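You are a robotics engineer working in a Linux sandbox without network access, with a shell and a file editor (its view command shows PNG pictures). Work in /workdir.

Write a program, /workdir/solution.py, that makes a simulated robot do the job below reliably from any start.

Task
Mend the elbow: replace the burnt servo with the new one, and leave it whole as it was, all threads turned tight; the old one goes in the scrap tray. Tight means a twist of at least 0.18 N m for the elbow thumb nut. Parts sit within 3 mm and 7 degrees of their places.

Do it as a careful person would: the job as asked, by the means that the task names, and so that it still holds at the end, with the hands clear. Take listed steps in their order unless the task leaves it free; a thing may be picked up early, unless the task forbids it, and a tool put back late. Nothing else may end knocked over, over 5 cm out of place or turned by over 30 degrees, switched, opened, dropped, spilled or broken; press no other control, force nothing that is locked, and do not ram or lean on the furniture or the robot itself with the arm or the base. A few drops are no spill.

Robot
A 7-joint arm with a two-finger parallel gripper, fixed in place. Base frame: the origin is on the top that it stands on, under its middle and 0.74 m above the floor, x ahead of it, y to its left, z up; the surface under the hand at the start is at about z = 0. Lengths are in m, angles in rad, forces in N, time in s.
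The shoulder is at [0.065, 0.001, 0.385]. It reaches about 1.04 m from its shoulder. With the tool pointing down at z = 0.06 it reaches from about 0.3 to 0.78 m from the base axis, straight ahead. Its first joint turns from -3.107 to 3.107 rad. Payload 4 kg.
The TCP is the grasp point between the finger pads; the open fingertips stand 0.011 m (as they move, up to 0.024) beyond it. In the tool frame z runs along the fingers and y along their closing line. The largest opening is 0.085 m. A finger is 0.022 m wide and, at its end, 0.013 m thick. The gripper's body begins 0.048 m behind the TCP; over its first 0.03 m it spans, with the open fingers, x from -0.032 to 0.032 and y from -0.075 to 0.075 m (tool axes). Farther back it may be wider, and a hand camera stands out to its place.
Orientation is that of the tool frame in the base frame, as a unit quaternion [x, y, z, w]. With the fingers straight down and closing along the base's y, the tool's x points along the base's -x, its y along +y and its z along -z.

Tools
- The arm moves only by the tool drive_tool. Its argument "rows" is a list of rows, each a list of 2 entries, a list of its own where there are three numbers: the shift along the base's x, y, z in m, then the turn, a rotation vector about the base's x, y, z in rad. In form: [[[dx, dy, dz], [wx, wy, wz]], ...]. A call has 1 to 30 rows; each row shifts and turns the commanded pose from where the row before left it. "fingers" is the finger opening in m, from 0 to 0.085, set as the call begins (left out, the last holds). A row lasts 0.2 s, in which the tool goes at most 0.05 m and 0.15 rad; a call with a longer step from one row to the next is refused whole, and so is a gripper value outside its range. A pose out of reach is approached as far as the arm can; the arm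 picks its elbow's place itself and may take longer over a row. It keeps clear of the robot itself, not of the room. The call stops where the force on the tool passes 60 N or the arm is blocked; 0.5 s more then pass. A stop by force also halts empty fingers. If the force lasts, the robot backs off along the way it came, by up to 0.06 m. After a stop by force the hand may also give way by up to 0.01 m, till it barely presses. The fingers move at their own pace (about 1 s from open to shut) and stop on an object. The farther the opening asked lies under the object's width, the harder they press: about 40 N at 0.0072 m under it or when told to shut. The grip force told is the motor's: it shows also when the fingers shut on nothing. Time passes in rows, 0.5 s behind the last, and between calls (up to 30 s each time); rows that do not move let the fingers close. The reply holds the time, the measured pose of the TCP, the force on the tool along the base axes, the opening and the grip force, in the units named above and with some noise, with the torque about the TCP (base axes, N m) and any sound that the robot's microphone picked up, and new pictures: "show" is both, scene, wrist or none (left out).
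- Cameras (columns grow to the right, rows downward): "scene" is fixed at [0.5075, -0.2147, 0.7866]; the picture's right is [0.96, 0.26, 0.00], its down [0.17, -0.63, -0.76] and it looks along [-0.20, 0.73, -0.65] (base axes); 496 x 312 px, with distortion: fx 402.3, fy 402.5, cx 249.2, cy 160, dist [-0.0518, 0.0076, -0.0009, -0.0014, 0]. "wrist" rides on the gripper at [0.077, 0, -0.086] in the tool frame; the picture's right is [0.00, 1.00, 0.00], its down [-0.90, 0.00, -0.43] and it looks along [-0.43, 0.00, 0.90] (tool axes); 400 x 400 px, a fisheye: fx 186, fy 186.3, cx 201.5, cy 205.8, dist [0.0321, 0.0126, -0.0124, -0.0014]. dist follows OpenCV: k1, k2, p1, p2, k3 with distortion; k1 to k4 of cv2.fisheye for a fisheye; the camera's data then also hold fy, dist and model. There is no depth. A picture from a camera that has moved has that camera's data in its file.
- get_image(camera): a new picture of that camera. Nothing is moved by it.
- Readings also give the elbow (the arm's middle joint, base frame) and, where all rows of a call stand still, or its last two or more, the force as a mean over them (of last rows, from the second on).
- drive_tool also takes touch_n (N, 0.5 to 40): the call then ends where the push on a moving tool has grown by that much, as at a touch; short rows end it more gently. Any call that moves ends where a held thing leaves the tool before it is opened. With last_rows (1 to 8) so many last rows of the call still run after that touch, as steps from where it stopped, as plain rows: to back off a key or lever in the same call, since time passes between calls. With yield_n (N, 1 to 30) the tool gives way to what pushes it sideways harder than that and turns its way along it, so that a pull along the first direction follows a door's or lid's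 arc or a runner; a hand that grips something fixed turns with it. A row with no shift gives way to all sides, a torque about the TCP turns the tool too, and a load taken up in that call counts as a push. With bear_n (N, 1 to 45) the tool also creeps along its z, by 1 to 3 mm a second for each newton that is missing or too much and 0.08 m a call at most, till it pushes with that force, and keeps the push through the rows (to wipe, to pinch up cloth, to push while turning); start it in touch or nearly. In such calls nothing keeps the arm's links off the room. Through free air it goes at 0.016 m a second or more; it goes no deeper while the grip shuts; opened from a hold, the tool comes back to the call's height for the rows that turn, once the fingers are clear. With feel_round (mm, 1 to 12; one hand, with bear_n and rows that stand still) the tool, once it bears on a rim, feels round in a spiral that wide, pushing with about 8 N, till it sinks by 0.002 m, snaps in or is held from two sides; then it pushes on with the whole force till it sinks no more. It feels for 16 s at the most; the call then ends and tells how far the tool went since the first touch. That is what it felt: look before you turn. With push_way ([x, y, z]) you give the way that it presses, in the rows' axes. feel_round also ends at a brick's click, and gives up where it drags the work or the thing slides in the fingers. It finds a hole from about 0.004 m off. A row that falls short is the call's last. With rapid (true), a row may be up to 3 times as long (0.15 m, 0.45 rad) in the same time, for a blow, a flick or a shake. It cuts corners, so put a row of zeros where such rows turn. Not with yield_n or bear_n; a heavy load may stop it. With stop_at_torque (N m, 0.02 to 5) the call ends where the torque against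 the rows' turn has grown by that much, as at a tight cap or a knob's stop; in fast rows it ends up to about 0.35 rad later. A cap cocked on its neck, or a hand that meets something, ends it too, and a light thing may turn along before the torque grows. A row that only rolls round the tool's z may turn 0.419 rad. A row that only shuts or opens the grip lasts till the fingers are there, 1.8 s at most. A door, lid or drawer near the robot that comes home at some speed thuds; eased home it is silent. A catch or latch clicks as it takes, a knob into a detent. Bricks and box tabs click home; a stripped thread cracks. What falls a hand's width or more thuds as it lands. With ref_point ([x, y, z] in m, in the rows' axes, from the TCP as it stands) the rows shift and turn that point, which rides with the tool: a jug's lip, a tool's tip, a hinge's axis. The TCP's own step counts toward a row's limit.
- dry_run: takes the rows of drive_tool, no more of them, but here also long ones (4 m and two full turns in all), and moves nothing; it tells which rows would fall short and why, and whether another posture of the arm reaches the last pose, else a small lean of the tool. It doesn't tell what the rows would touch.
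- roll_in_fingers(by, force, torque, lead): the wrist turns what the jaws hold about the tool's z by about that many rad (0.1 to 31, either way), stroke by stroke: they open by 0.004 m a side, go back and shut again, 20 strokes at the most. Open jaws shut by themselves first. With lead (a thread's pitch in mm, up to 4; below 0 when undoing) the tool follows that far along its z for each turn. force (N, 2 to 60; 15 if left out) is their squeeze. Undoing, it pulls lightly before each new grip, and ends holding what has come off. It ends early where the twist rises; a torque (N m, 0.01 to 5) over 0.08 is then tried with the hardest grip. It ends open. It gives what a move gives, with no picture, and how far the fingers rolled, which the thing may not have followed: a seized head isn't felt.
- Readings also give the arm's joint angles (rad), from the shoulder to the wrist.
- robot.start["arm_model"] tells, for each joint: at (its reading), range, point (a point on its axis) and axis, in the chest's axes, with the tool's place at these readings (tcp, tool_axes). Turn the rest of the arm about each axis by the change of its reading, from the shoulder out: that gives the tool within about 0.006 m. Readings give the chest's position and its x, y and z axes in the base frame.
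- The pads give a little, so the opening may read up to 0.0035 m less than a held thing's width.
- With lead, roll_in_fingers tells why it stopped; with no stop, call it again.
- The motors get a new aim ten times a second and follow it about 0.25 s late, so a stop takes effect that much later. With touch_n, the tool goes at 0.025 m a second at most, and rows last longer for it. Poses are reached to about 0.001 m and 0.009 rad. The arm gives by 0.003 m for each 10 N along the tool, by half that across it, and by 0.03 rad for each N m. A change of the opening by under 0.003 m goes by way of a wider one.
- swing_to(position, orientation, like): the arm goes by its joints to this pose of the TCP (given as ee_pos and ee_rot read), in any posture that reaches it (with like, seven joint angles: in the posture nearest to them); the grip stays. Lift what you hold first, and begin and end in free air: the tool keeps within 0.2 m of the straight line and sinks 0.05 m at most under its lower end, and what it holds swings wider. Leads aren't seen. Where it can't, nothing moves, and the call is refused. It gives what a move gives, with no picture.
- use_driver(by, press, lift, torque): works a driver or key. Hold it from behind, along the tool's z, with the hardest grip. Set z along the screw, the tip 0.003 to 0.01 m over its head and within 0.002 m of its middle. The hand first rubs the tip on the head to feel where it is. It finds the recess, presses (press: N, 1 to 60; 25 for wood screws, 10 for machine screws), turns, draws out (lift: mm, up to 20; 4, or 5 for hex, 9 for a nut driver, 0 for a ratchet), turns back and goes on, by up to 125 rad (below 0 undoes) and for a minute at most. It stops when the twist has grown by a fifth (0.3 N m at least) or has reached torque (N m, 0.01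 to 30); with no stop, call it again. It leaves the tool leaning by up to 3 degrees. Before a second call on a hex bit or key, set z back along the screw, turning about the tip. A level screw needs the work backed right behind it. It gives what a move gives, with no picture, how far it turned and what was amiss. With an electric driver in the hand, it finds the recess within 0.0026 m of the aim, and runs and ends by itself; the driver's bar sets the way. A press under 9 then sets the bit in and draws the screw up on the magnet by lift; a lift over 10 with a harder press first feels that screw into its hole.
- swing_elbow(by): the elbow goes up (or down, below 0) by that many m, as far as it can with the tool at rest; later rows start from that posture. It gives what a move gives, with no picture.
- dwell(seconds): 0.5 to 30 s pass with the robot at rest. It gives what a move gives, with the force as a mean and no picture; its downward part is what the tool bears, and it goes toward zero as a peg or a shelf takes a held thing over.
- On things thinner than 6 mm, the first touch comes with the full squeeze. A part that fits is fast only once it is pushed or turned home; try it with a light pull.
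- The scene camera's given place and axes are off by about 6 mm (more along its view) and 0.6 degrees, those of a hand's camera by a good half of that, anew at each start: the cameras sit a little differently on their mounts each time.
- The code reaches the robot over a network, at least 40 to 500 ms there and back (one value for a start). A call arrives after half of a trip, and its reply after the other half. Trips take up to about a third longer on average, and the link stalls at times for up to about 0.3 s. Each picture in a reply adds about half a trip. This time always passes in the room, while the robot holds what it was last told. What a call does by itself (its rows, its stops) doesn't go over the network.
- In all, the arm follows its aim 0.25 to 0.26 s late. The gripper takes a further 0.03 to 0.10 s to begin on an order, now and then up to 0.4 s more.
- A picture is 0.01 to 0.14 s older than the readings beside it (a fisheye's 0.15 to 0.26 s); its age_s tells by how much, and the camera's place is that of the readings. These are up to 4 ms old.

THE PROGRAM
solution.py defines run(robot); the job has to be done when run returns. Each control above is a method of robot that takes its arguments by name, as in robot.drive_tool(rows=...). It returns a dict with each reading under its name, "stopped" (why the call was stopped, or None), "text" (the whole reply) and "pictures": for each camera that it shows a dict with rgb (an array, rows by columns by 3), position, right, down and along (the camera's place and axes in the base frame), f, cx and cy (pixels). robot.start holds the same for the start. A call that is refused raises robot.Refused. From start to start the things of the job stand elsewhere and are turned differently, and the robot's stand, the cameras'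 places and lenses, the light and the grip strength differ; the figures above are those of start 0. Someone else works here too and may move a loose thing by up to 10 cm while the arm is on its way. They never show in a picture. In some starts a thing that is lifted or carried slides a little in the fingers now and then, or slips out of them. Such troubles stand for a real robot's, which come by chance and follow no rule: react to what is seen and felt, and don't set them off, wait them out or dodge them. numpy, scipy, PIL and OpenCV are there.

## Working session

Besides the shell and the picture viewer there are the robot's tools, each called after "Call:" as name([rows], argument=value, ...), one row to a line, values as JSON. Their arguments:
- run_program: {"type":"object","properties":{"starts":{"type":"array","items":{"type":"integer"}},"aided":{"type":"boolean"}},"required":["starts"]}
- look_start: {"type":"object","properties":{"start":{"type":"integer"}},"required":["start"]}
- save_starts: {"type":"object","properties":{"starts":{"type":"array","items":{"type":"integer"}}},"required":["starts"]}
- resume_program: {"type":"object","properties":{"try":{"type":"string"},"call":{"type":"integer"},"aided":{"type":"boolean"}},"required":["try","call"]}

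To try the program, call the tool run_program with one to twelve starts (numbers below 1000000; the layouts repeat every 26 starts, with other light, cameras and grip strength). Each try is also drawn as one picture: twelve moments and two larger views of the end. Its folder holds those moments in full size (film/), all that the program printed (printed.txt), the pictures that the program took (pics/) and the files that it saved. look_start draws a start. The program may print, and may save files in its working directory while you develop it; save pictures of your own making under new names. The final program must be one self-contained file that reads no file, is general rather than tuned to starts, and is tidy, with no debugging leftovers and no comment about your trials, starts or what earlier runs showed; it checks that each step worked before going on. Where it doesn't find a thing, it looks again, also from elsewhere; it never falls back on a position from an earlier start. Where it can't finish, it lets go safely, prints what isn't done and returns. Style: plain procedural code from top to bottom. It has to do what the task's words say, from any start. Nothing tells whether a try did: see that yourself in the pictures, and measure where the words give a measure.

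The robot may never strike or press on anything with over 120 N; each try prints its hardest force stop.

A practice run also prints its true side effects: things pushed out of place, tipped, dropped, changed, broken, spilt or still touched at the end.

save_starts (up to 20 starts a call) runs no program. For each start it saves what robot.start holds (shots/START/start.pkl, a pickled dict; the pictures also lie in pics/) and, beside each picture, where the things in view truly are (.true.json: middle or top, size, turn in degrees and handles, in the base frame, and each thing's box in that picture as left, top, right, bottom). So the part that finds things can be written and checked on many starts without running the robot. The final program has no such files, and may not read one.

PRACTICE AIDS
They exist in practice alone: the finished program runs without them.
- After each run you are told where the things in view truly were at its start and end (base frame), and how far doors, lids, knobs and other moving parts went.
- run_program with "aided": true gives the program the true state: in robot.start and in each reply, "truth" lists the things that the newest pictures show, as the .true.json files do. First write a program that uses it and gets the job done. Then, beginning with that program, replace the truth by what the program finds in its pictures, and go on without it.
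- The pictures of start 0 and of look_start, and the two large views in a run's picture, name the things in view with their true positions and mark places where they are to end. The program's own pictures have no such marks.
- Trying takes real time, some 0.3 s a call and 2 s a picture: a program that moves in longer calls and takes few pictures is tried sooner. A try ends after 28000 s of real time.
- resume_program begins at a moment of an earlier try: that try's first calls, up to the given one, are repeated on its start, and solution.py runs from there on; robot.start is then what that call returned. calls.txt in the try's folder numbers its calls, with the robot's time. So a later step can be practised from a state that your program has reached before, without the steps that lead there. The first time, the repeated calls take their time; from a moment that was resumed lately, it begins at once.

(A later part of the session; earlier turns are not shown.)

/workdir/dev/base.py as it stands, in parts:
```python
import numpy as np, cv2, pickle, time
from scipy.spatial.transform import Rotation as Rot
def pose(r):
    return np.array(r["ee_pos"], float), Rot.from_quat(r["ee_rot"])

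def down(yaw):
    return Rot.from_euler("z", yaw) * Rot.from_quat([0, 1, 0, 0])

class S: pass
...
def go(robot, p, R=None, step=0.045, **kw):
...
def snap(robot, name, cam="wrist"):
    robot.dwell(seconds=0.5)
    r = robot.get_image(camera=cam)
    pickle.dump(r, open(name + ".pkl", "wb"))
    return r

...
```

Call:
run_program(starts=[6], aided=true)

```text
start 6: the program ran to its end; ended at 73 s after 44 calls; force stops 0; side effects: el forearm is still touched; el nut0 is still touched; el nut1 is still touched; picture: runs/004_start6/film.png
truly, at the start (base frame, m): new servo middle [0.501, -0.275, 0.022], turned 76.0 degrees; forearm link middle [0.535, -0.146, 0.083], turned 0.0 degrees; bearing bridge middle [0.47, -0.146, 0.089], turned 0.0 degrees; elbow thumb nut middle [0.47, -0.196, 0.102], turned 0.0 degrees; elbow thumb nut middle [0.47, -0.096, 0.102], turned 0.0 degrees; burnt servo middle [0.459, -0.146, 0.044], turned 0.0 degrees; scrap top [0.758, -0.041, 0.004], turned -31.0 degrees; elbow leaflet middle [0.452, 0.191, 0.133], turned 4.0 degrees
truly, at the end (base frame, m): new servo middle [0.501, -0.275, 0.022], turned 76.0 degrees; forearm link middle [0.535, -0.147, 0.083], turned 0.0 degrees; bearing bridge middle [0.47, -0.146, 0.089], turned 0.0 degrees; elbow thumb nut middle [0.47, -0.196, 0.102], turned 0.0 degrees; elbow thumb nut middle [0.47, -0.096, 0.102], turned 0.0 degrees; burnt servo middle [0.459, -0.146, 0.044], turned 0.0 degrees; scrap top [0.758, -0.041, 0.004], turned -31.0 degrees; elbow leaflet middle [0.452, 0.191, 0.133], turned 4.0 degrees; scrap tray middle [0.758, -0.041, 0.018], turned -31.0 degrees; orange filament spool middle [0.93, 0.224, 0.033], turned 17.0 degrees
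69, -0.2998, 0.2661]
joints allow a turn about the tool's z of: [5.585, -1.571]
chest position: [0.0001, 0.0001, 0.3848]
chest axes: [[1.0, 0.0, 0.0], [0.0, 1.0, 0.0], [0.0, 0.0, 1.0]]
[0.58639849 0.09482188 0.08924629]
t: 64.3
ee_pos: [0.5845, 0.0981, 0.099]
ee_rot: [0.495, 0.54, 0.466, -0.496]
contact_force: [0.1, 0.7, 0.6]
wrist_torque: [0.01, -0.02, 0.03]
gripper_width: 0.0852
grip_force: 0.1
joint angles: [-0.808, 1.984, -1.415, 0.997, 0.284, 1.363, 1.918]
elbow: [0.3175, -0.2888, 0.2214]
joints allow a turn about the tool's z of: [5.585, -1.396]
the wrist leant on something, up to 36 N
chest position: [-0.0001, 0.0002, 0.3848]
chest axes: [[1.0, 0.0, 0.0006], [0.0, 1.0, -0.0001], [-0.0006, 0.0001, 1.0]]
hardest press of base, trunk or arm so far: 36 N
[0.45639849 0.08572188 0.08924629]
stopped stopped in row 2: the arm was blocked (hand on something outside); the commanded pose is now the measured one
t: 69.5
ee_pos: [0.5162, 0.091, 0.1023]
ee_rot: [0.492, 0.543, 0.469, -0.493]
contact_force: [0.9, 1.5, 4.7]
wrist_torque: [-0.46, -0.03, 0.06]
gripper_width: 0.0852
grip_force: 0.1
joint angles: [-0.993, 1.979, -1.319, 1.283, 0.304, 1.239, 1.927]
elbow: [0.2644, -0.3332, 0.224]
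joints allow a turn about the tool's z of: [5.934, -1.396]
the wrist leant on something, up to 65 N
chest position: [0.0, 0.0001, 0.3848]
chest axes: [[1.0, -0.0002, 0.0002], [0.0002, 1.0, -0.0001], [-0.0002, 0.0001, 1.0]]
hardest press of base, trunk or arm so far: 62 N
stops so far: 1
stopped in row 2: the arm was blocked (hand on something outside); the commanded pose is now the measured one
[0.32639849 0.07662188 0.08924629]
stopped stopped in row 1: the force on the tool changed by as much as was asked; the commanded pose now lies on the row's line, as far along as the tool got
t: 72.0
ee_pos: [0.5119, 0.0909, 0.1017]
ee_rot: [0.492, 0.544, 0.468, -0.494]
contact_force: [-0.2, 0.5, -0.2]
wrist_torque: [-0.01, 0.02, 0.0]
gripper_width: 0.0852
grip_force: 0.1
joint angles: [-1.002, 1.977, -1.312, 1.295, 0.305, 1.236, 1.927]
elbow: [0.2619, -0.3331, 0.2227]
joints allow a turn about the tool's z of: [5.934, -1.396]
the forearm leant on something, up to 6 N
chest position: [0.0001, 0.0001, 0.3848]
chest axes: [[1.0, 0.0, 0.0001], [0.0, 1.0, 0.0], [-0.0001, 0.0, 1.0]]
hardest press of base, trunk or arm so far: 62 N
stops so far: 1
stopped in row 1: the force on the tool changed by as much as was asked; the commanded pose now lies on the row's line, as far along as the tool got
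```

```bash
cd /workdir; ls runs/004_start6 runs/004_start6/pics; head -60 runs/004_start6/printed.txt; cat runs/004_start6/calls.txt | head -20; python3 -c "
import cv2,numpy as np,glob
fs=sorted(glob.glob('runs/004_start6/pics/*wrist.png')); print(fs)
ims=[cv2.resize(cv2.imread(f),None,fx=2,fy=2,interpolation=cv2.INTER_CUBIC) for f in fs]
for k in range(0,len(ims),4):
    x=ims[k:k+4]
    while len(x)<4: x.append(x[0]*0)
    cv2.imwrite(f'pics/e{k//4}.png',np.vstack([np.hstack(x[:2]),np.hstack(x[2:])]))
"
```

```text
runs/004_start6:
a0.pkl
a1.pkl
a2.pkl
a3.pkl
a4.pkl
a5.pkl
a6.pkl
a7.pkl
calls.txt
film
film.png
l0.pkl
l1.pkl
l2.pkl
l3.pkl
l4.pkl
l5.pkl
pics
printed.txt
solution.py

runs/004_start6/pics:
000_scene.json
000_scene.png
000_wrist.json
000_wrist.png
003_wrist.json
003_wrist.png
007_wrist.json
007_wrist.png
010_wrist.json
010_wrist.png
013_wrist.json
013_wrist.png
017_wrist.json
017_wrist.png
020_wrist.json
020_wrist.png
024_wrist.json
024_wrist.png
028_wrist.json
028_wrist.png
035_wrist.json
035_wrist.png
039_wrist.json
039_wrist.png
043_wrist.json
043_wrist.png
047_wrist.json
047_wrist.png
051_wrist.json
051_wrist.png
054_wrist.json
054_wrist.png
dict_keys(['stopped', 'text', 't', 'ee_pos', 'ee_rot', 'contact_force', 'wrist_torque', 'gripper_width', 'grip_force', 'joint angles', 'elbow', 'chest position', 'chest axes', 'truth', 'pictures', 'arm_model'])
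{'name': 'new servo', 'centre': [0.501, -0.275, 0.022], 'size': [0.045, 0.024, 0.044], 'yaw': 76.0, 'tilt': 0, 'foot_top_z': [0.0, 0.044]}
{'name': 'forearm link', 'centre': [0.535, -0.146, 0.083], 'size': [0.166, 0.036, 0.024], 'yaw': 0.0, 'tilt': 0, 'foot_top_z': [0.071, 0.095]}
{'name': 'bearing bridge', 'centre': [0.47, -0.146, 0.089], 'size': [0.026, 0.126, 0.01], 'yaw': 0.0, 'tilt': 0, 'foot_top_z': [0.084, 0.094]}
{'name': 'elbow thumb nut', 'centre': [0.47, -0.196, 0.102], 'size': [0.028, 0.028, 0.015], 'yaw': 0.0, 'tilt': 0, 'foot_top_z': [0.094, 0.109]}
{'name': 'elbow thumb nut', 'centre': [0.47, -0.096, 0.102], 'size': [0.028, 0.028, 0.015], 'yaw': 0.0, 'tilt': 0, 'foot_top_z': [0.094, 0.109]}
{'name': 'burnt servo', 'centre': [0.459, -0.146, 0.044], 'size': [0.045, 0.024, 0.044], 'yaw': 0.0, 'tilt': 0, 'foot_top_z': [0.022, 0.066]}
{'name': 'scrap', 'top': [0.758, -0.041, 0.004], 'size': [0.134, 0.104], 'yaw': -31.0}
{'name': 'elbow leaflet', 'centre': [0.452, 0.191, 0.133], 'size': [0.42, 0.193, 0.265], 'yaw': 4.0, 'tilt': 0, 'foot_top_z': [0.0, 0.265]}
t: 2.2
ee_pos: [0.4703, -0.1467, 0.3596]
ee_rot: [0.0, 1.0, 0.002, 0.001]
contact_force: [0.0, 0.4, -0.1]
wrist_torque: [-0.01, -0.01, 0.01]
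gripper_width: 0.0852
grip_force: 0.1
joint angles: [-1.031, 0.578, -1.114, 1.567, 0.525, 1.328, 2.997]
elbow: [0.1669, -0.1983, 0.7383]
joints allow a turn about the tool's z of: [6.283, -0.524]
chest position: [0.0001, 0.0001, 0.3848]
chest axes: [[1.0, -0.0001, 0.0], [0.0001, 1.0, 0.0], [0.0, 0.0, 1.0]]
t: 4.9
ee_pos: [0.4691, -0.1451, 0.2491]
ee_rot: [0.001, 1.0, -0.003, -0.002]
contact_force: [-0.1, 0.0, -0.3]
wrist_torque: [0.03, -0.02, 0.0]
gripper_width: 0.0852
grip_force: 0.0
joint angles: [-0.983, 0.728, -1.047, 1.763, 0.717, 1.089, 2.824]
elbow: [0.2061, -0.2365, 0.6991]
joints allow a turn about the tool's z of: [6.283, -0.698]
chest position: [0.0001, 0.0001, 0.3848]
chest axes: [[1.0, 0.0, 0.0], [0.0, 1.0, 0.0], [0.0, 0.0, 1.0]]
t: 7.2
ee_pos: [0.4727, -0.1476, 0.1617]
ee_rot: [0.0, 1.0, 0.001, -0.002]
contact_force: [0.1, -0.1, 0.0]
wrist_torque: [0.02, 0.01, 0.04]
gripper_width: 0.0852
grip_force: 0.1
joint angles: [-0.911, 0.862, -0.911, 1.838, 0.867, 0.902, 2.719]
elbow: [0.2509, -0.2545, 0.6594]
joints allow a turn about the tool's z of: [6.283, -0.524]
chest position: [0.0001, 0.0001, 0.3848]
chest axes: [[1.0, 0.0, 0.0], [0.0, 1.0, 0.0], [0.0, 0.0, 1.0]]
t: 9.5
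ee_pos: [0.4285, -0.1449, 0.1334]
ee_rot: [0.001, 1.0, -0.003, 0.003]
contact_force: [0.3, 0.1, -0.1]
wrist_torque: [-0.01, 0.0, -0.01]
gripper_width: 0.0852
grip_force: 0.0
joint angles: [-0.942, 0.848, -0.86, 2.009, 0.977, 0.761, 2.611]
elbow: [0.2372, -0.2571, 0.6675]
joints allow a turn about the tool's z of: [6.283, -0.698]
chest position: [0.0001, 0.0001, 0.3848]
chest axes: [[1.0, 0.0, 0.0], [0.0, 1.0, 0.0], [0.0, 0.0, 1.0]]
t: 12.4
ee_pos: [0.5691, -0.1471, 0.1355]
ee_rot: [-0.003, 1.0, 0.003, -0.002]
1 2.2 s drive_tool
2 3.3 s dwell
3 3.4 s get_image
4 4.9 s drive_tool
5 6.0 s dwell
6 6.1 s get_image
7 7.2 s drive_tool
8 8.3 s dwell
9 8.4 s get_image
10 9.5 s drive_tool
11 10.6 s dwell
12 10.8 s get_image
13 12.4 s drive_tool
14 13.7 s dwell
15 13.8 s get_image
16 16.1 s drive_tool
17 17.3 s dwell
18 17.4 s get_image
19 19.1 s drive_tool
20 20.2 s dwell
['runs/004_start6/pics/000_wrist.png', 'runs/004_start6/pics/003_wrist.png', 'runs/004_start6/pics/007_wrist.png', 'runs/004_start6/pics/010_wrist.png', 'runs/004_start6/pics/013_wrist.png', 'runs/004_start6/pics/017_wrist.png', 'runs/004_start6/pics/020_wrist.png', 'runs/004_start6/pics/024_wrist.png', 'runs/004_start6/pics/028_wrist.png', 'runs/004_start6/pics/035_wrist.png', 'runs/004_start6/pics/039_wrist.png', 'runs/004_start6/pics/043_wrist.png', 'runs/004_start6/pics/047_wrist.png', 'runs/004_start6/pics/051_wrist.png', 'runs/004_start6/pics/054_wrist.png']
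```

View /workdir/pics/e0.png

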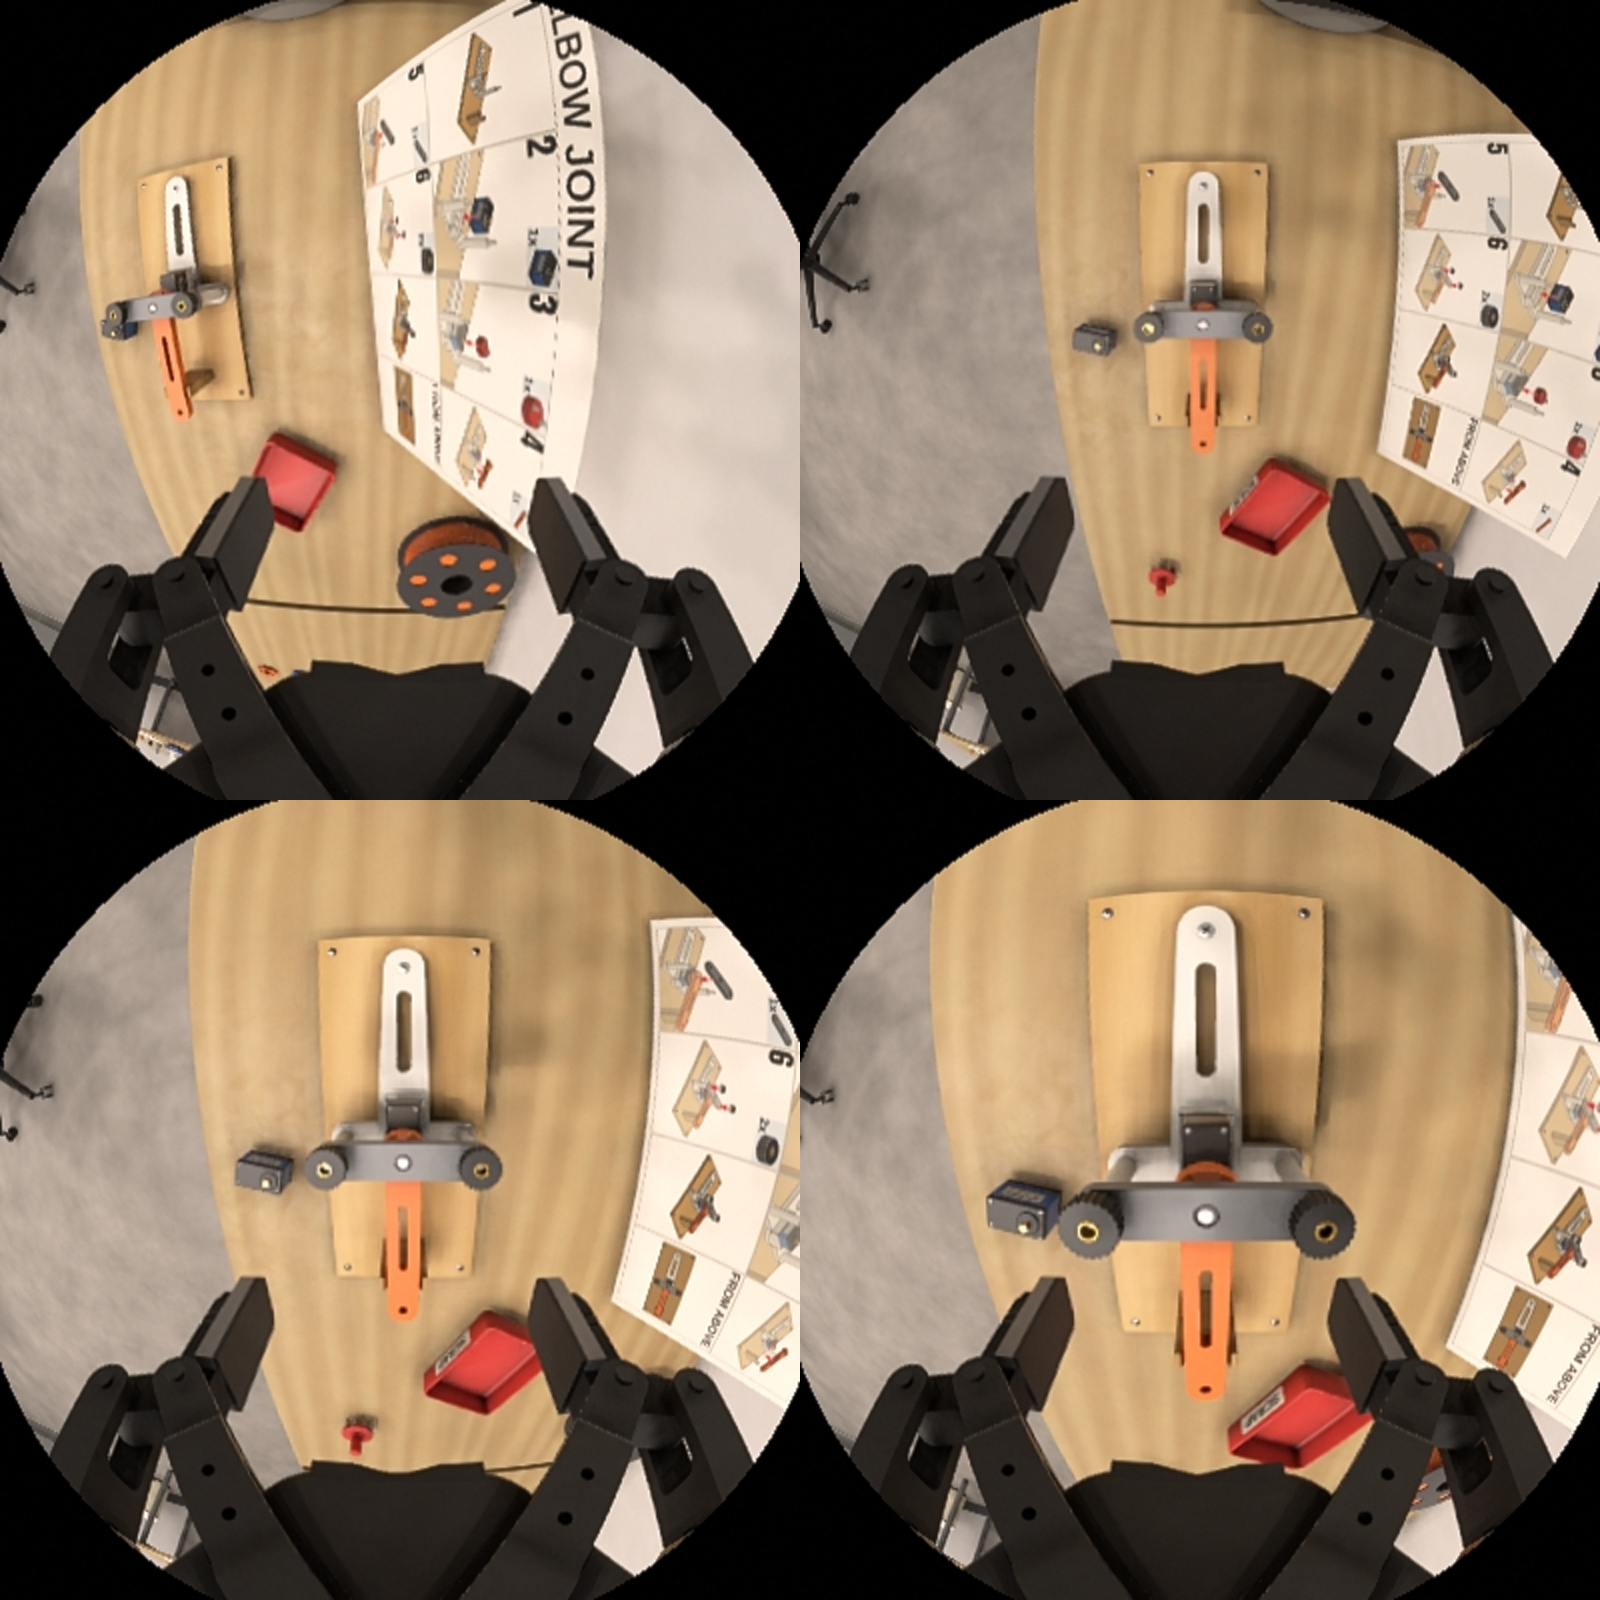

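View /workdir/pics/e2.png

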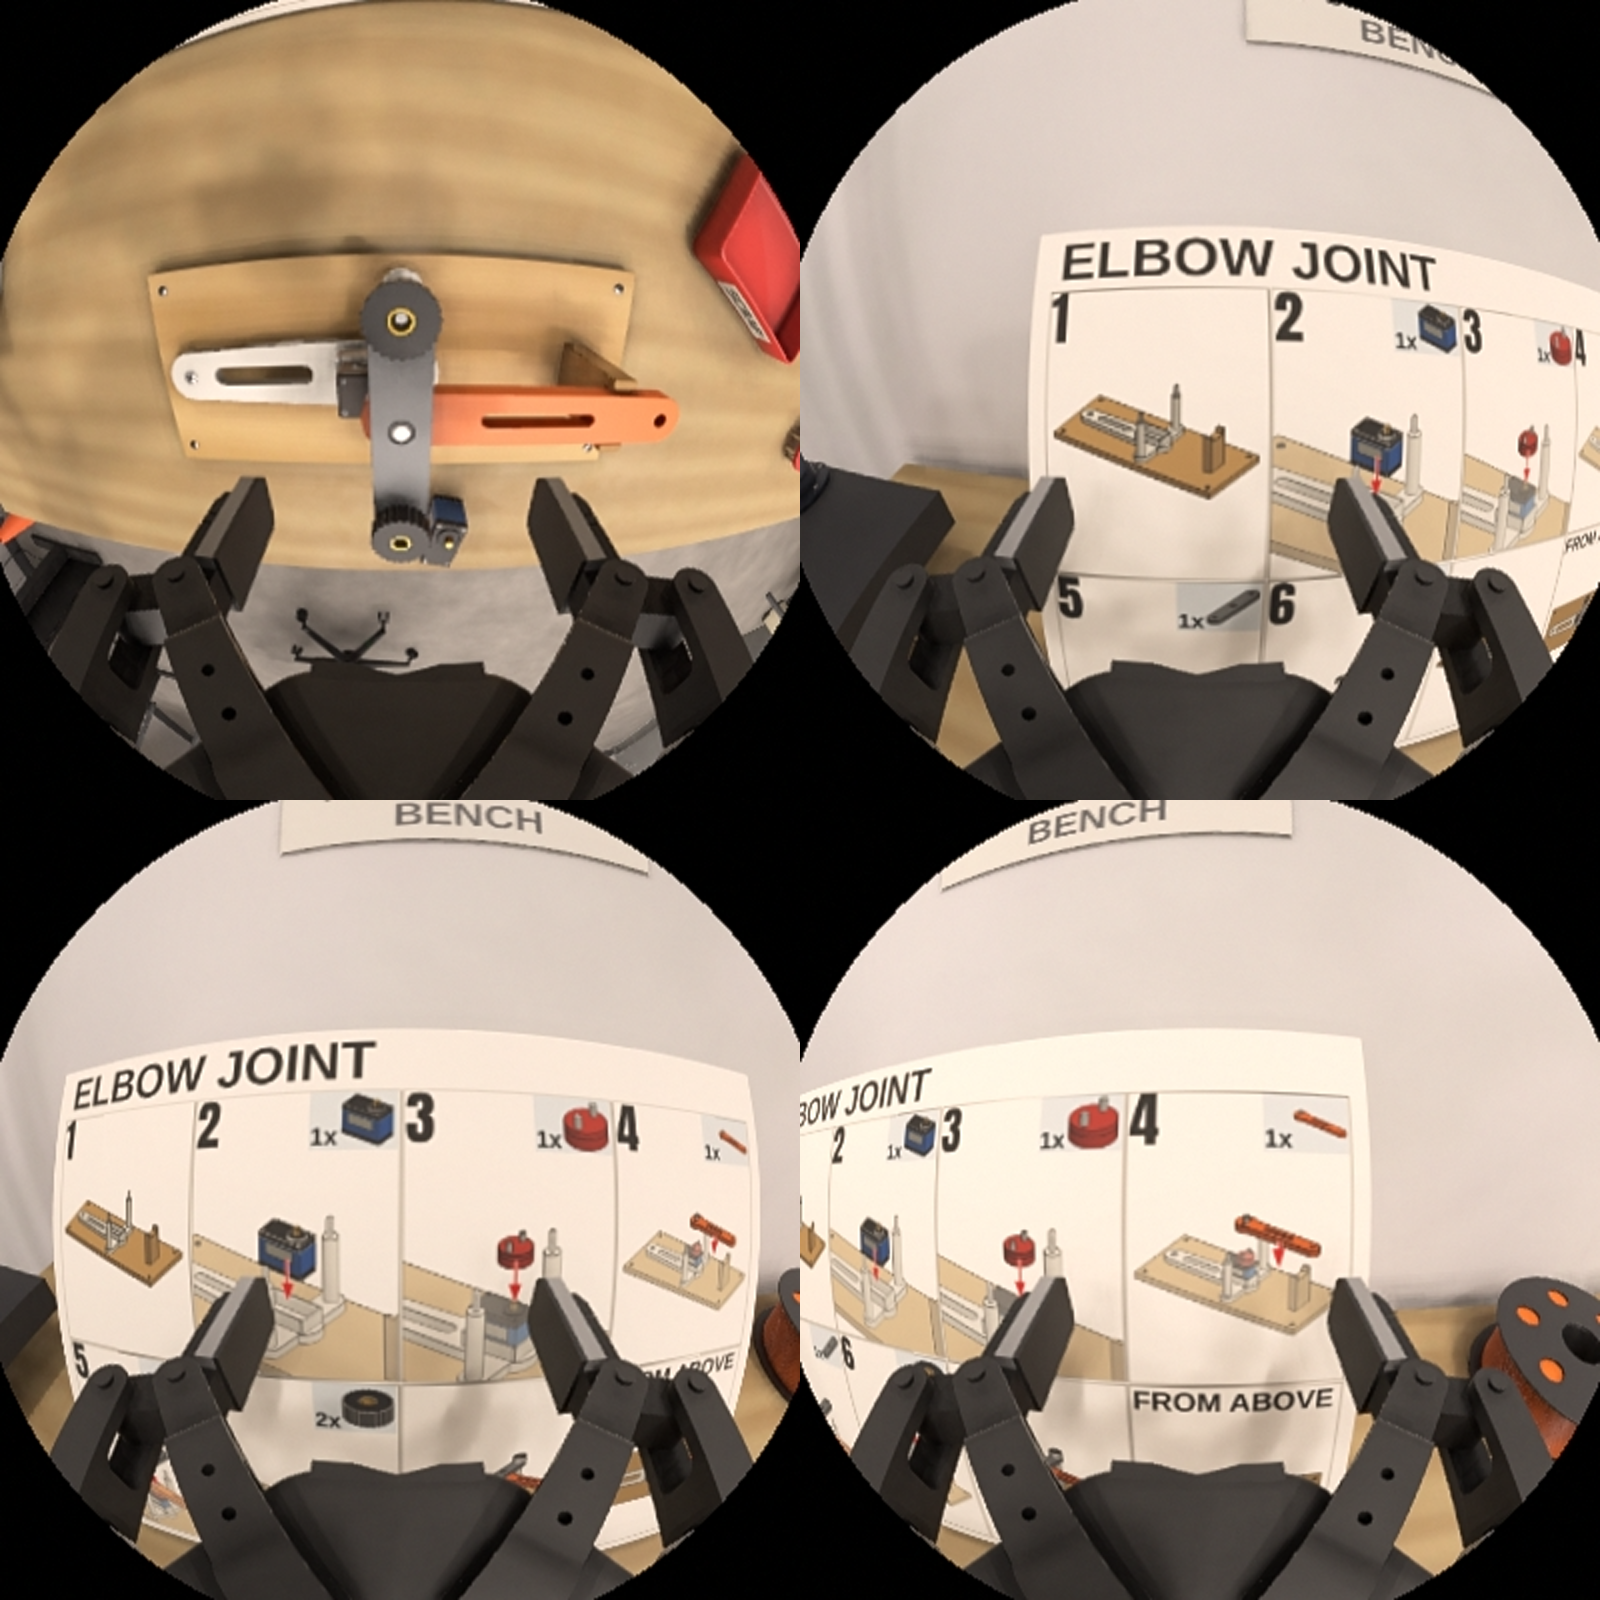

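View /workdir/pics/e1.png

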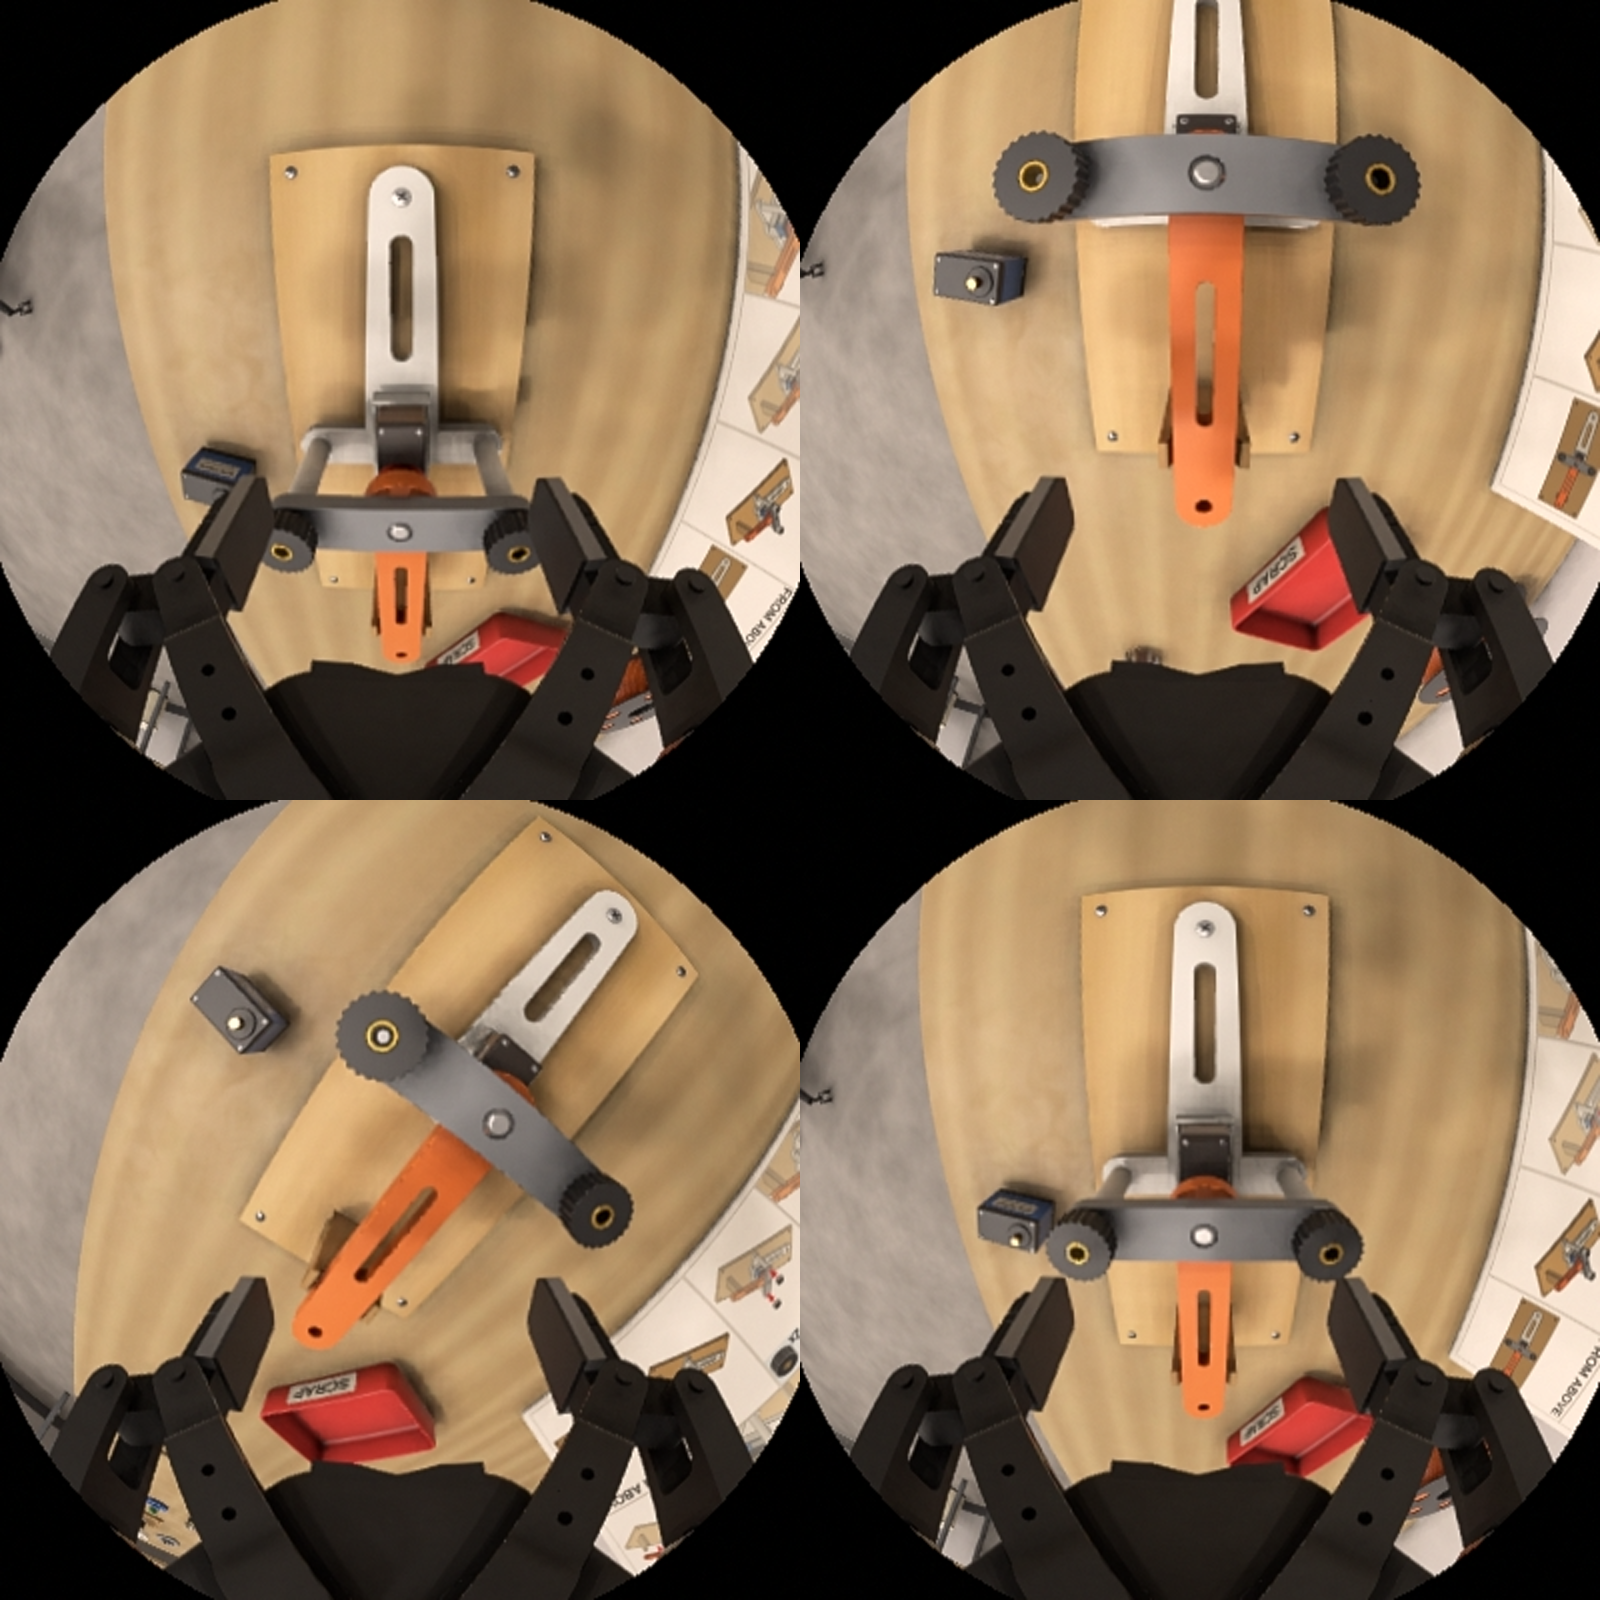

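```bash
cd /workdir; python3 -c "
import cv2,numpy as np,glob
a=cv2.imread('runs/004_start6/pics/047_wrist.png');b=cv2.imread('runs/004_start6/pics/051_wrist.png');c=cv2.imread('runs/004_start6/pics/039_wrist.png');d=cv2.imread('runs/004_start6/pics/043_wrist.png')
f=lambda im,x,y,w,h,k:cv2.resize(im[y:y+h,x:x+w],None,fx=k,fy=k,interpolation=cv2.INTER_CUBIC)
cv2.imwrite('pics/t.png',np.vstack([np.hstack([f(a,80,110,200,160,4),f(b,80,110,200,160,4)]),np.hstack([f(c,95,140,200,160,4),f(d,80,140,200,160,4)])]))
"
```

```text
(no output)
```

View /workdir/pics/t.png

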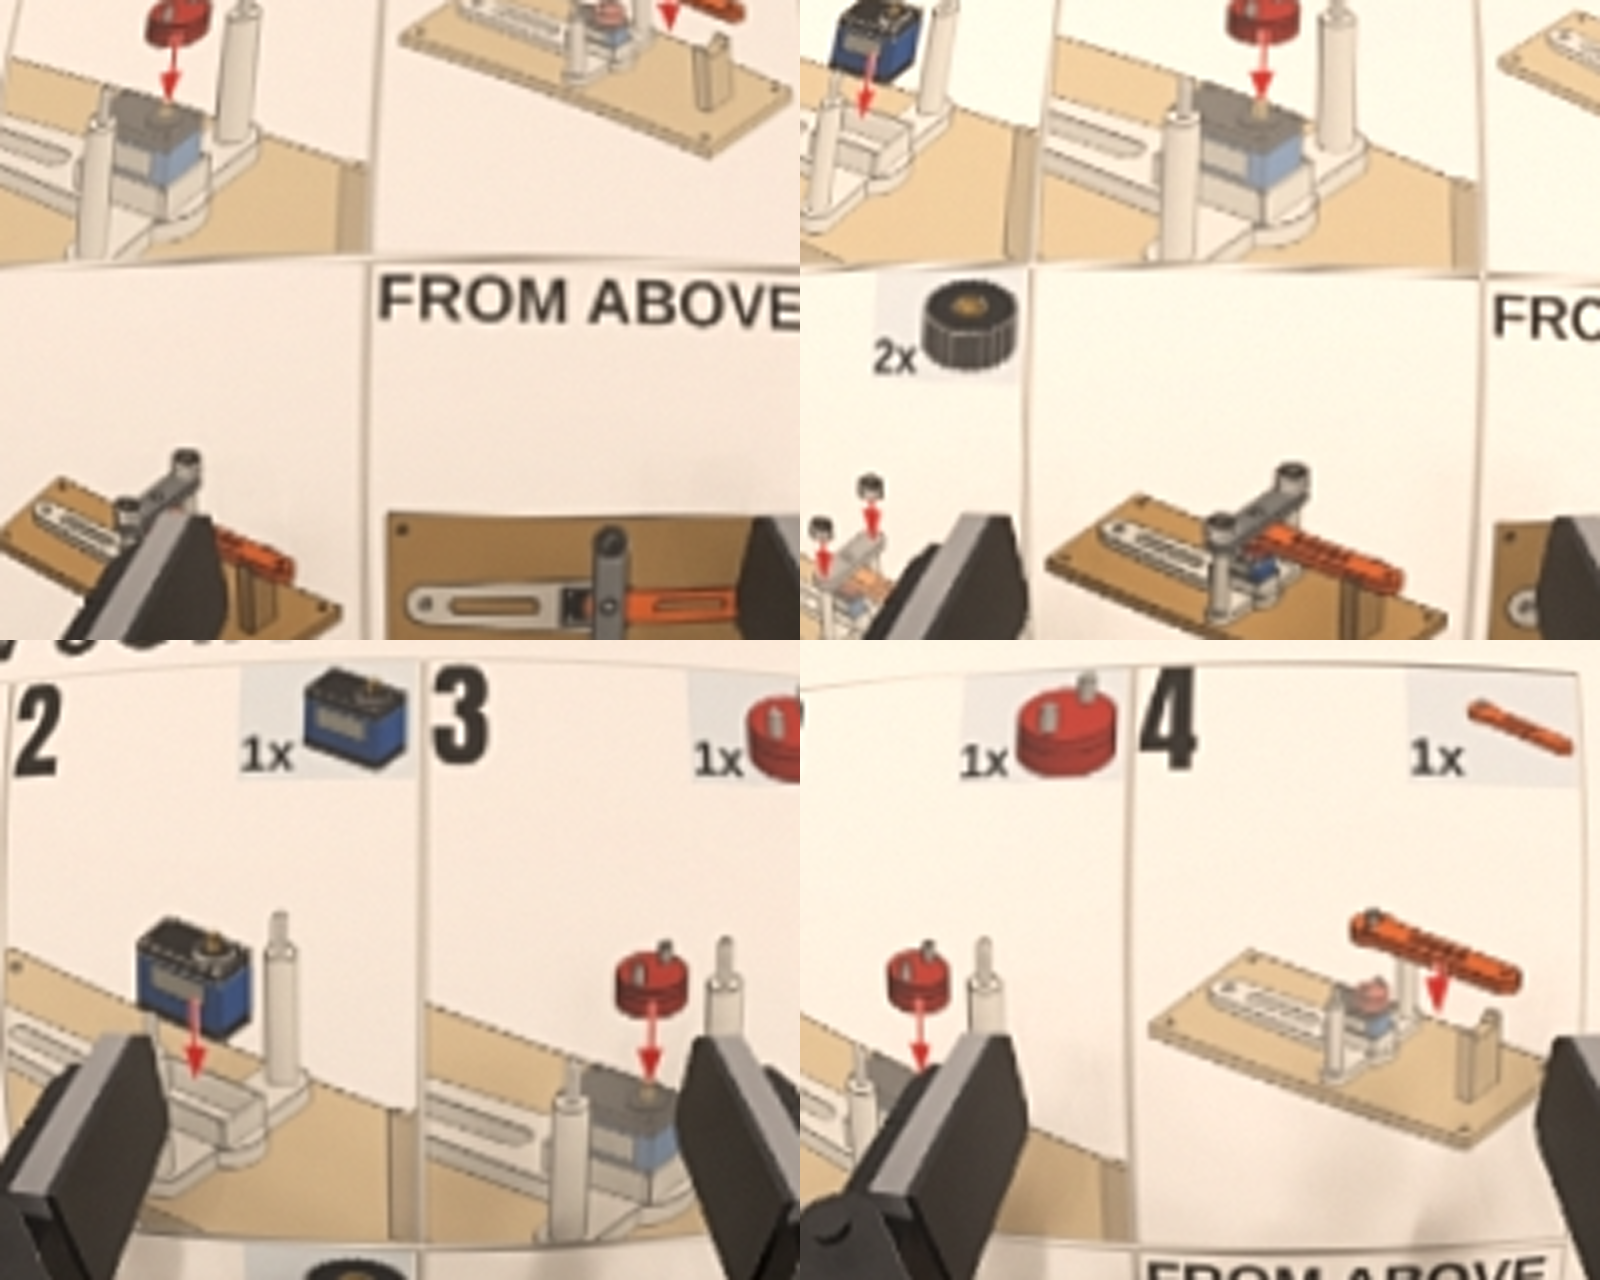

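```bash
cd /workdir; cat >> dev/base.py <<'EOF'

def brief(r):
    p, R = pose(r)
    e = (R * Rot.from_quat([0, 1, 0, 0]).inv()).as_euler("xyz", degrees=True)
    return "t%.1f p%s e%s F%s T%s w%.4f g%.0f q7 %.2f %s" % (r["t"], np.round(p * 1000, 1), np.round(e, 2), r["contact_force"], r["wrist_torque"], r["gripper_width"], r["grip_force"], r["joint angles"][6], r["stopped"] or "")

def extra(r):
    skip = ("t:", "ee_", "contact_f", "wrist_t", "gripper_w", "grip_f", "joint a", "elbow:", "chest", "joints allow")
    return " | ".join(l for l in r["text"].split("\n") if not l.startswith(skip))

def fine(robot, p, R, tol=0.00025, verbose=False, **kw):
    go(robot, p, R, **kw)
    for i in range(4):
        p0, R0 = pose(S.r)
        if verbose: print("   ", brief(S.r))
        if np.linalg.norm(p - p0) < tol and (R * R0.inv()).magnitude() < 0.002: break
        go(robot, p, R)
    return S.r

def grip(robot, w):
    S.r = robot.drive_tool(rows=[[[0, 0, 0], [0, 0, 0]]], fingers=w)
    return S.r

def shift(robot, d, n=1, **kw):
    S.r = robot.drive_tool(rows=[[(np.array(d) / n).tolist(), [0, 0, 0]]] * n, **kw)
    return S.r
EOF
cat dev/base.py > solution.py; cat >> solution.py <<'EOF'

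def run(robot):
    S.r = robot.start
    o = np.array([0.47, -0.146, 0])
    go(robot, [0.47, -0.146, 0.36], down(-0.2))
    go(robot, [0.47, -0.146, 0.25], down(-np.pi/2))
    k = 0
    for yaw, dx, dy, z in [(-90, 0, 0, .2), (-90, 0, -0.05, .14), (-135, 0, 0, .15), (-180, -0.04, 0, .14), (-180, 0, 0, .2), (-225, 0,0,.15), (-270, 0, 0.05, .14), (-270, 0, 0, .2)]:
        print("view", yaw)
        fine(robot, o + [dx, dy, z], down(np.radians(yaw)), verbose=True)
        r = snap(robot, f"b{k}"); k += 1
        print("  >", brief(r))
    R = down(-1.5 * np.pi)
    go(robot, [0.33, -0.27, 0.2], R)
    for w in [0.085, 0.06, 0.045, 0.036, 0.028, 0.02, 0.0]:
        grip(robot, w)
        fine(robot, np.array([0.33, -0.27, 0.03]), R)
        shift(robot, [0, 0, -0.03], 30, touch_n=2)
        print(w, brief(S.r), extra(S.r))
        S.r = robot.dwell(seconds=0.5)
        print(w, brief(S.r))
        go(robot, [0.33, -0.27, 0.035], R)
        snap(robot, f"f{int(w*1000)}")
    grip(robot, 0.045)
    go(robot, [0.33, -0.27, 0.18], R)
    R = down(-np.pi)
    go(robot, o + [0, -0.05, 0.18], R)
    fine(robot, o + [0, -0.05, 0.14], R)
    fine(robot, o + [0, -0.05, 0.120], R)
    snap(robot, "n0")
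    grip(robot, 0.024)
    print(brief(S.r))
    snap(robot, "n1")
    for i in range(4):
        S.r = robot.roll_in_fingers(by=-12, force=25, torque=0.6, lead=-1)
        print(brief(S.r), extra(S.r))
        r = snap(robot, f"n{i+2}")
        print([t for t in r["truth"] if "nut" in t["name"]])
        if S.r["gripper_width"] < 0.03: break
EOF
```

```text
(no output)
```

Call:
run_program(starts=[6], aided=true)

```text
start 6: the program crashed; ended at 12 s after 9 calls; force stops 0; side effects: none; picture: runs/005_start6/film.png
truly, at the start (base frame, m): new servo middle [0.501, -0.275, 0.022], turned 76.0 degrees; forearm link middle [0.535, -0.146, 0.083], turned 0.0 degrees; bearing bridge middle [0.47, -0.146, 0.089], turned 0.0 degrees; elbow thumb nut middle [0.47, -0.196, 0.102], turned 0.0 degrees; elbow thumb nut middle [0.47, -0.096, 0.102], turned 0.0 degrees; burnt servo middle [0.459, -0.146, 0.044], turned 0.0 degrees; scrap top [0.758, -0.041, 0.004], turned -31.0 degrees; elbow leaflet middle [0.452, 0.191, 0.133], turned 4.0 degrees
truly, at the end (base frame, m): new servo middle [0.501, -0.275, 0.022], turned 76.0 degrees; forearm link middle [0.535, -0.146, 0.083], turned 0.0 degrees; bearing bridge middle [0.47, -0.146, 0.089], turned 0.0 degrees; elbow thumb nut middle [0.47, -0.196, 0.102], turned 0.0 degrees; elbow thumb nut middle [0.47, -0.096, 0.102], turned 0.0 degrees; burnt servo middle [0.459, -0.146, 0.044], turned 0.0 degrees; scrap top [0.758, -0.041, 0.004], turned -31.0 degrees; elbow leaflet middle [0.452, 0.191, 0.133], turned 4.0 degrees; scrap tray middle [0.758, -0.041, 0.018], turned -31.0 degrees
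view -90
    t7.2 p[ 471.2 -148.5  200. ] e[ -0.24   0.41 -89.84] F[0.6, -0.2, -0.7] T[0.0, 0.01, -0.01] w0.0852 g0 q7 1.68 
    t8.0 p[ 469.6 -145.5  198.2] e[ 8.000e-02  8.000e-02 -8.984e+01] F[0.1, -1.0, 0.2] T[0.02, 0.0, 0.0] w0.0852 g0 q7 1.67 
    t8.9 p[ 470.2 -146.   201.2] e[  0.16   0.   -90.32] F[0.1, 0.2, 0.9] T[-0.01, -0.02, -0.01] w0.0852 g0 q7 1.66 
    t9.7 p[ 470.1 -145.4  199.8] e[ -0.16  -0.32 -89.84] F[0.7, -0.4, -0.7] T[-0.01, -0.01, 0.0] w0.0852 g0 q7 1.66 
Traceback (most recent call last):
  File "solution.py", line 80, in run
    print("  >", brief(r))
                 ~~~~~^^^
  File "solution.py", line 45, in brief
    p, R = pose(r)
           ~~~~^^^
  File "solution.py", line 5, in pose
    return np.array(r["ee_pos"], float), Rot.from_quat(r["ee_rot"])
                    ~^^^^^^^^^^
KeyError: 'ee_pos'
```

```bash
cd /workdir; sed -i 's/^import numpy as np, cv2, pickle, time/import numpy as np, cv2, pickle, time\nnp.set_printoptions(suppress=True, linewidth=200)/' dev/base.py; cat dev/base.py > solution.py; cat >> solution.py <<'EOF'

def run(robot):
    S.r = robot.start
    o = np.array([0.47, -0.146, 0])
    go(robot, [0.47, -0.146, 0.36], down(-0.2))
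    go(robot, [0.47, -0.146, 0.25], down(-np.pi/2))
    go(robot, [0.47, -0.146, 0.25], down(-np.pi))
    c = np.zeros(3)
    def pr(tag):
        print(tag.ljust(8), brief(S.r)[:60], np.round((pose(S.r)[0] - c) * 1000, 1))
    pr("go")
    for i in range(3):
        S.r = robot.dwell(seconds=0.5); pr("dwell")
    for i in range(4):
        shift(robot, [0, 0, 0]); pr("zero")
    for d in [0.0002, 0.0005, 0.002]:
        for i in range(5):
            shift(robot, [d, 0, 0]); c += [d, 0, 0]; pr("x%.1f" % (d * 1000))
    for i in range(5):
        shift(robot, [0, 0, -0.005], 5); c += [0, 0, -0.005]; pr("z5")
    for i in range(5):
        shift(robot, [0, 0, -0.005], 5, touch_n=3); c += [0, 0, -0.005]; pr("z5t")
    for i in range(4):
        S.r = robot.drive_tool(rows=[[[0,0.001,0],[0,0,0]]]+[[[0,0,0],[0,0,0]]]*4); c += [0, 0.001, 0]; pr("y1+still")
    r = robot.get_image(camera="wrist")
    print(r.keys(), r["text"])
EOF
```

```text
(no output)
```

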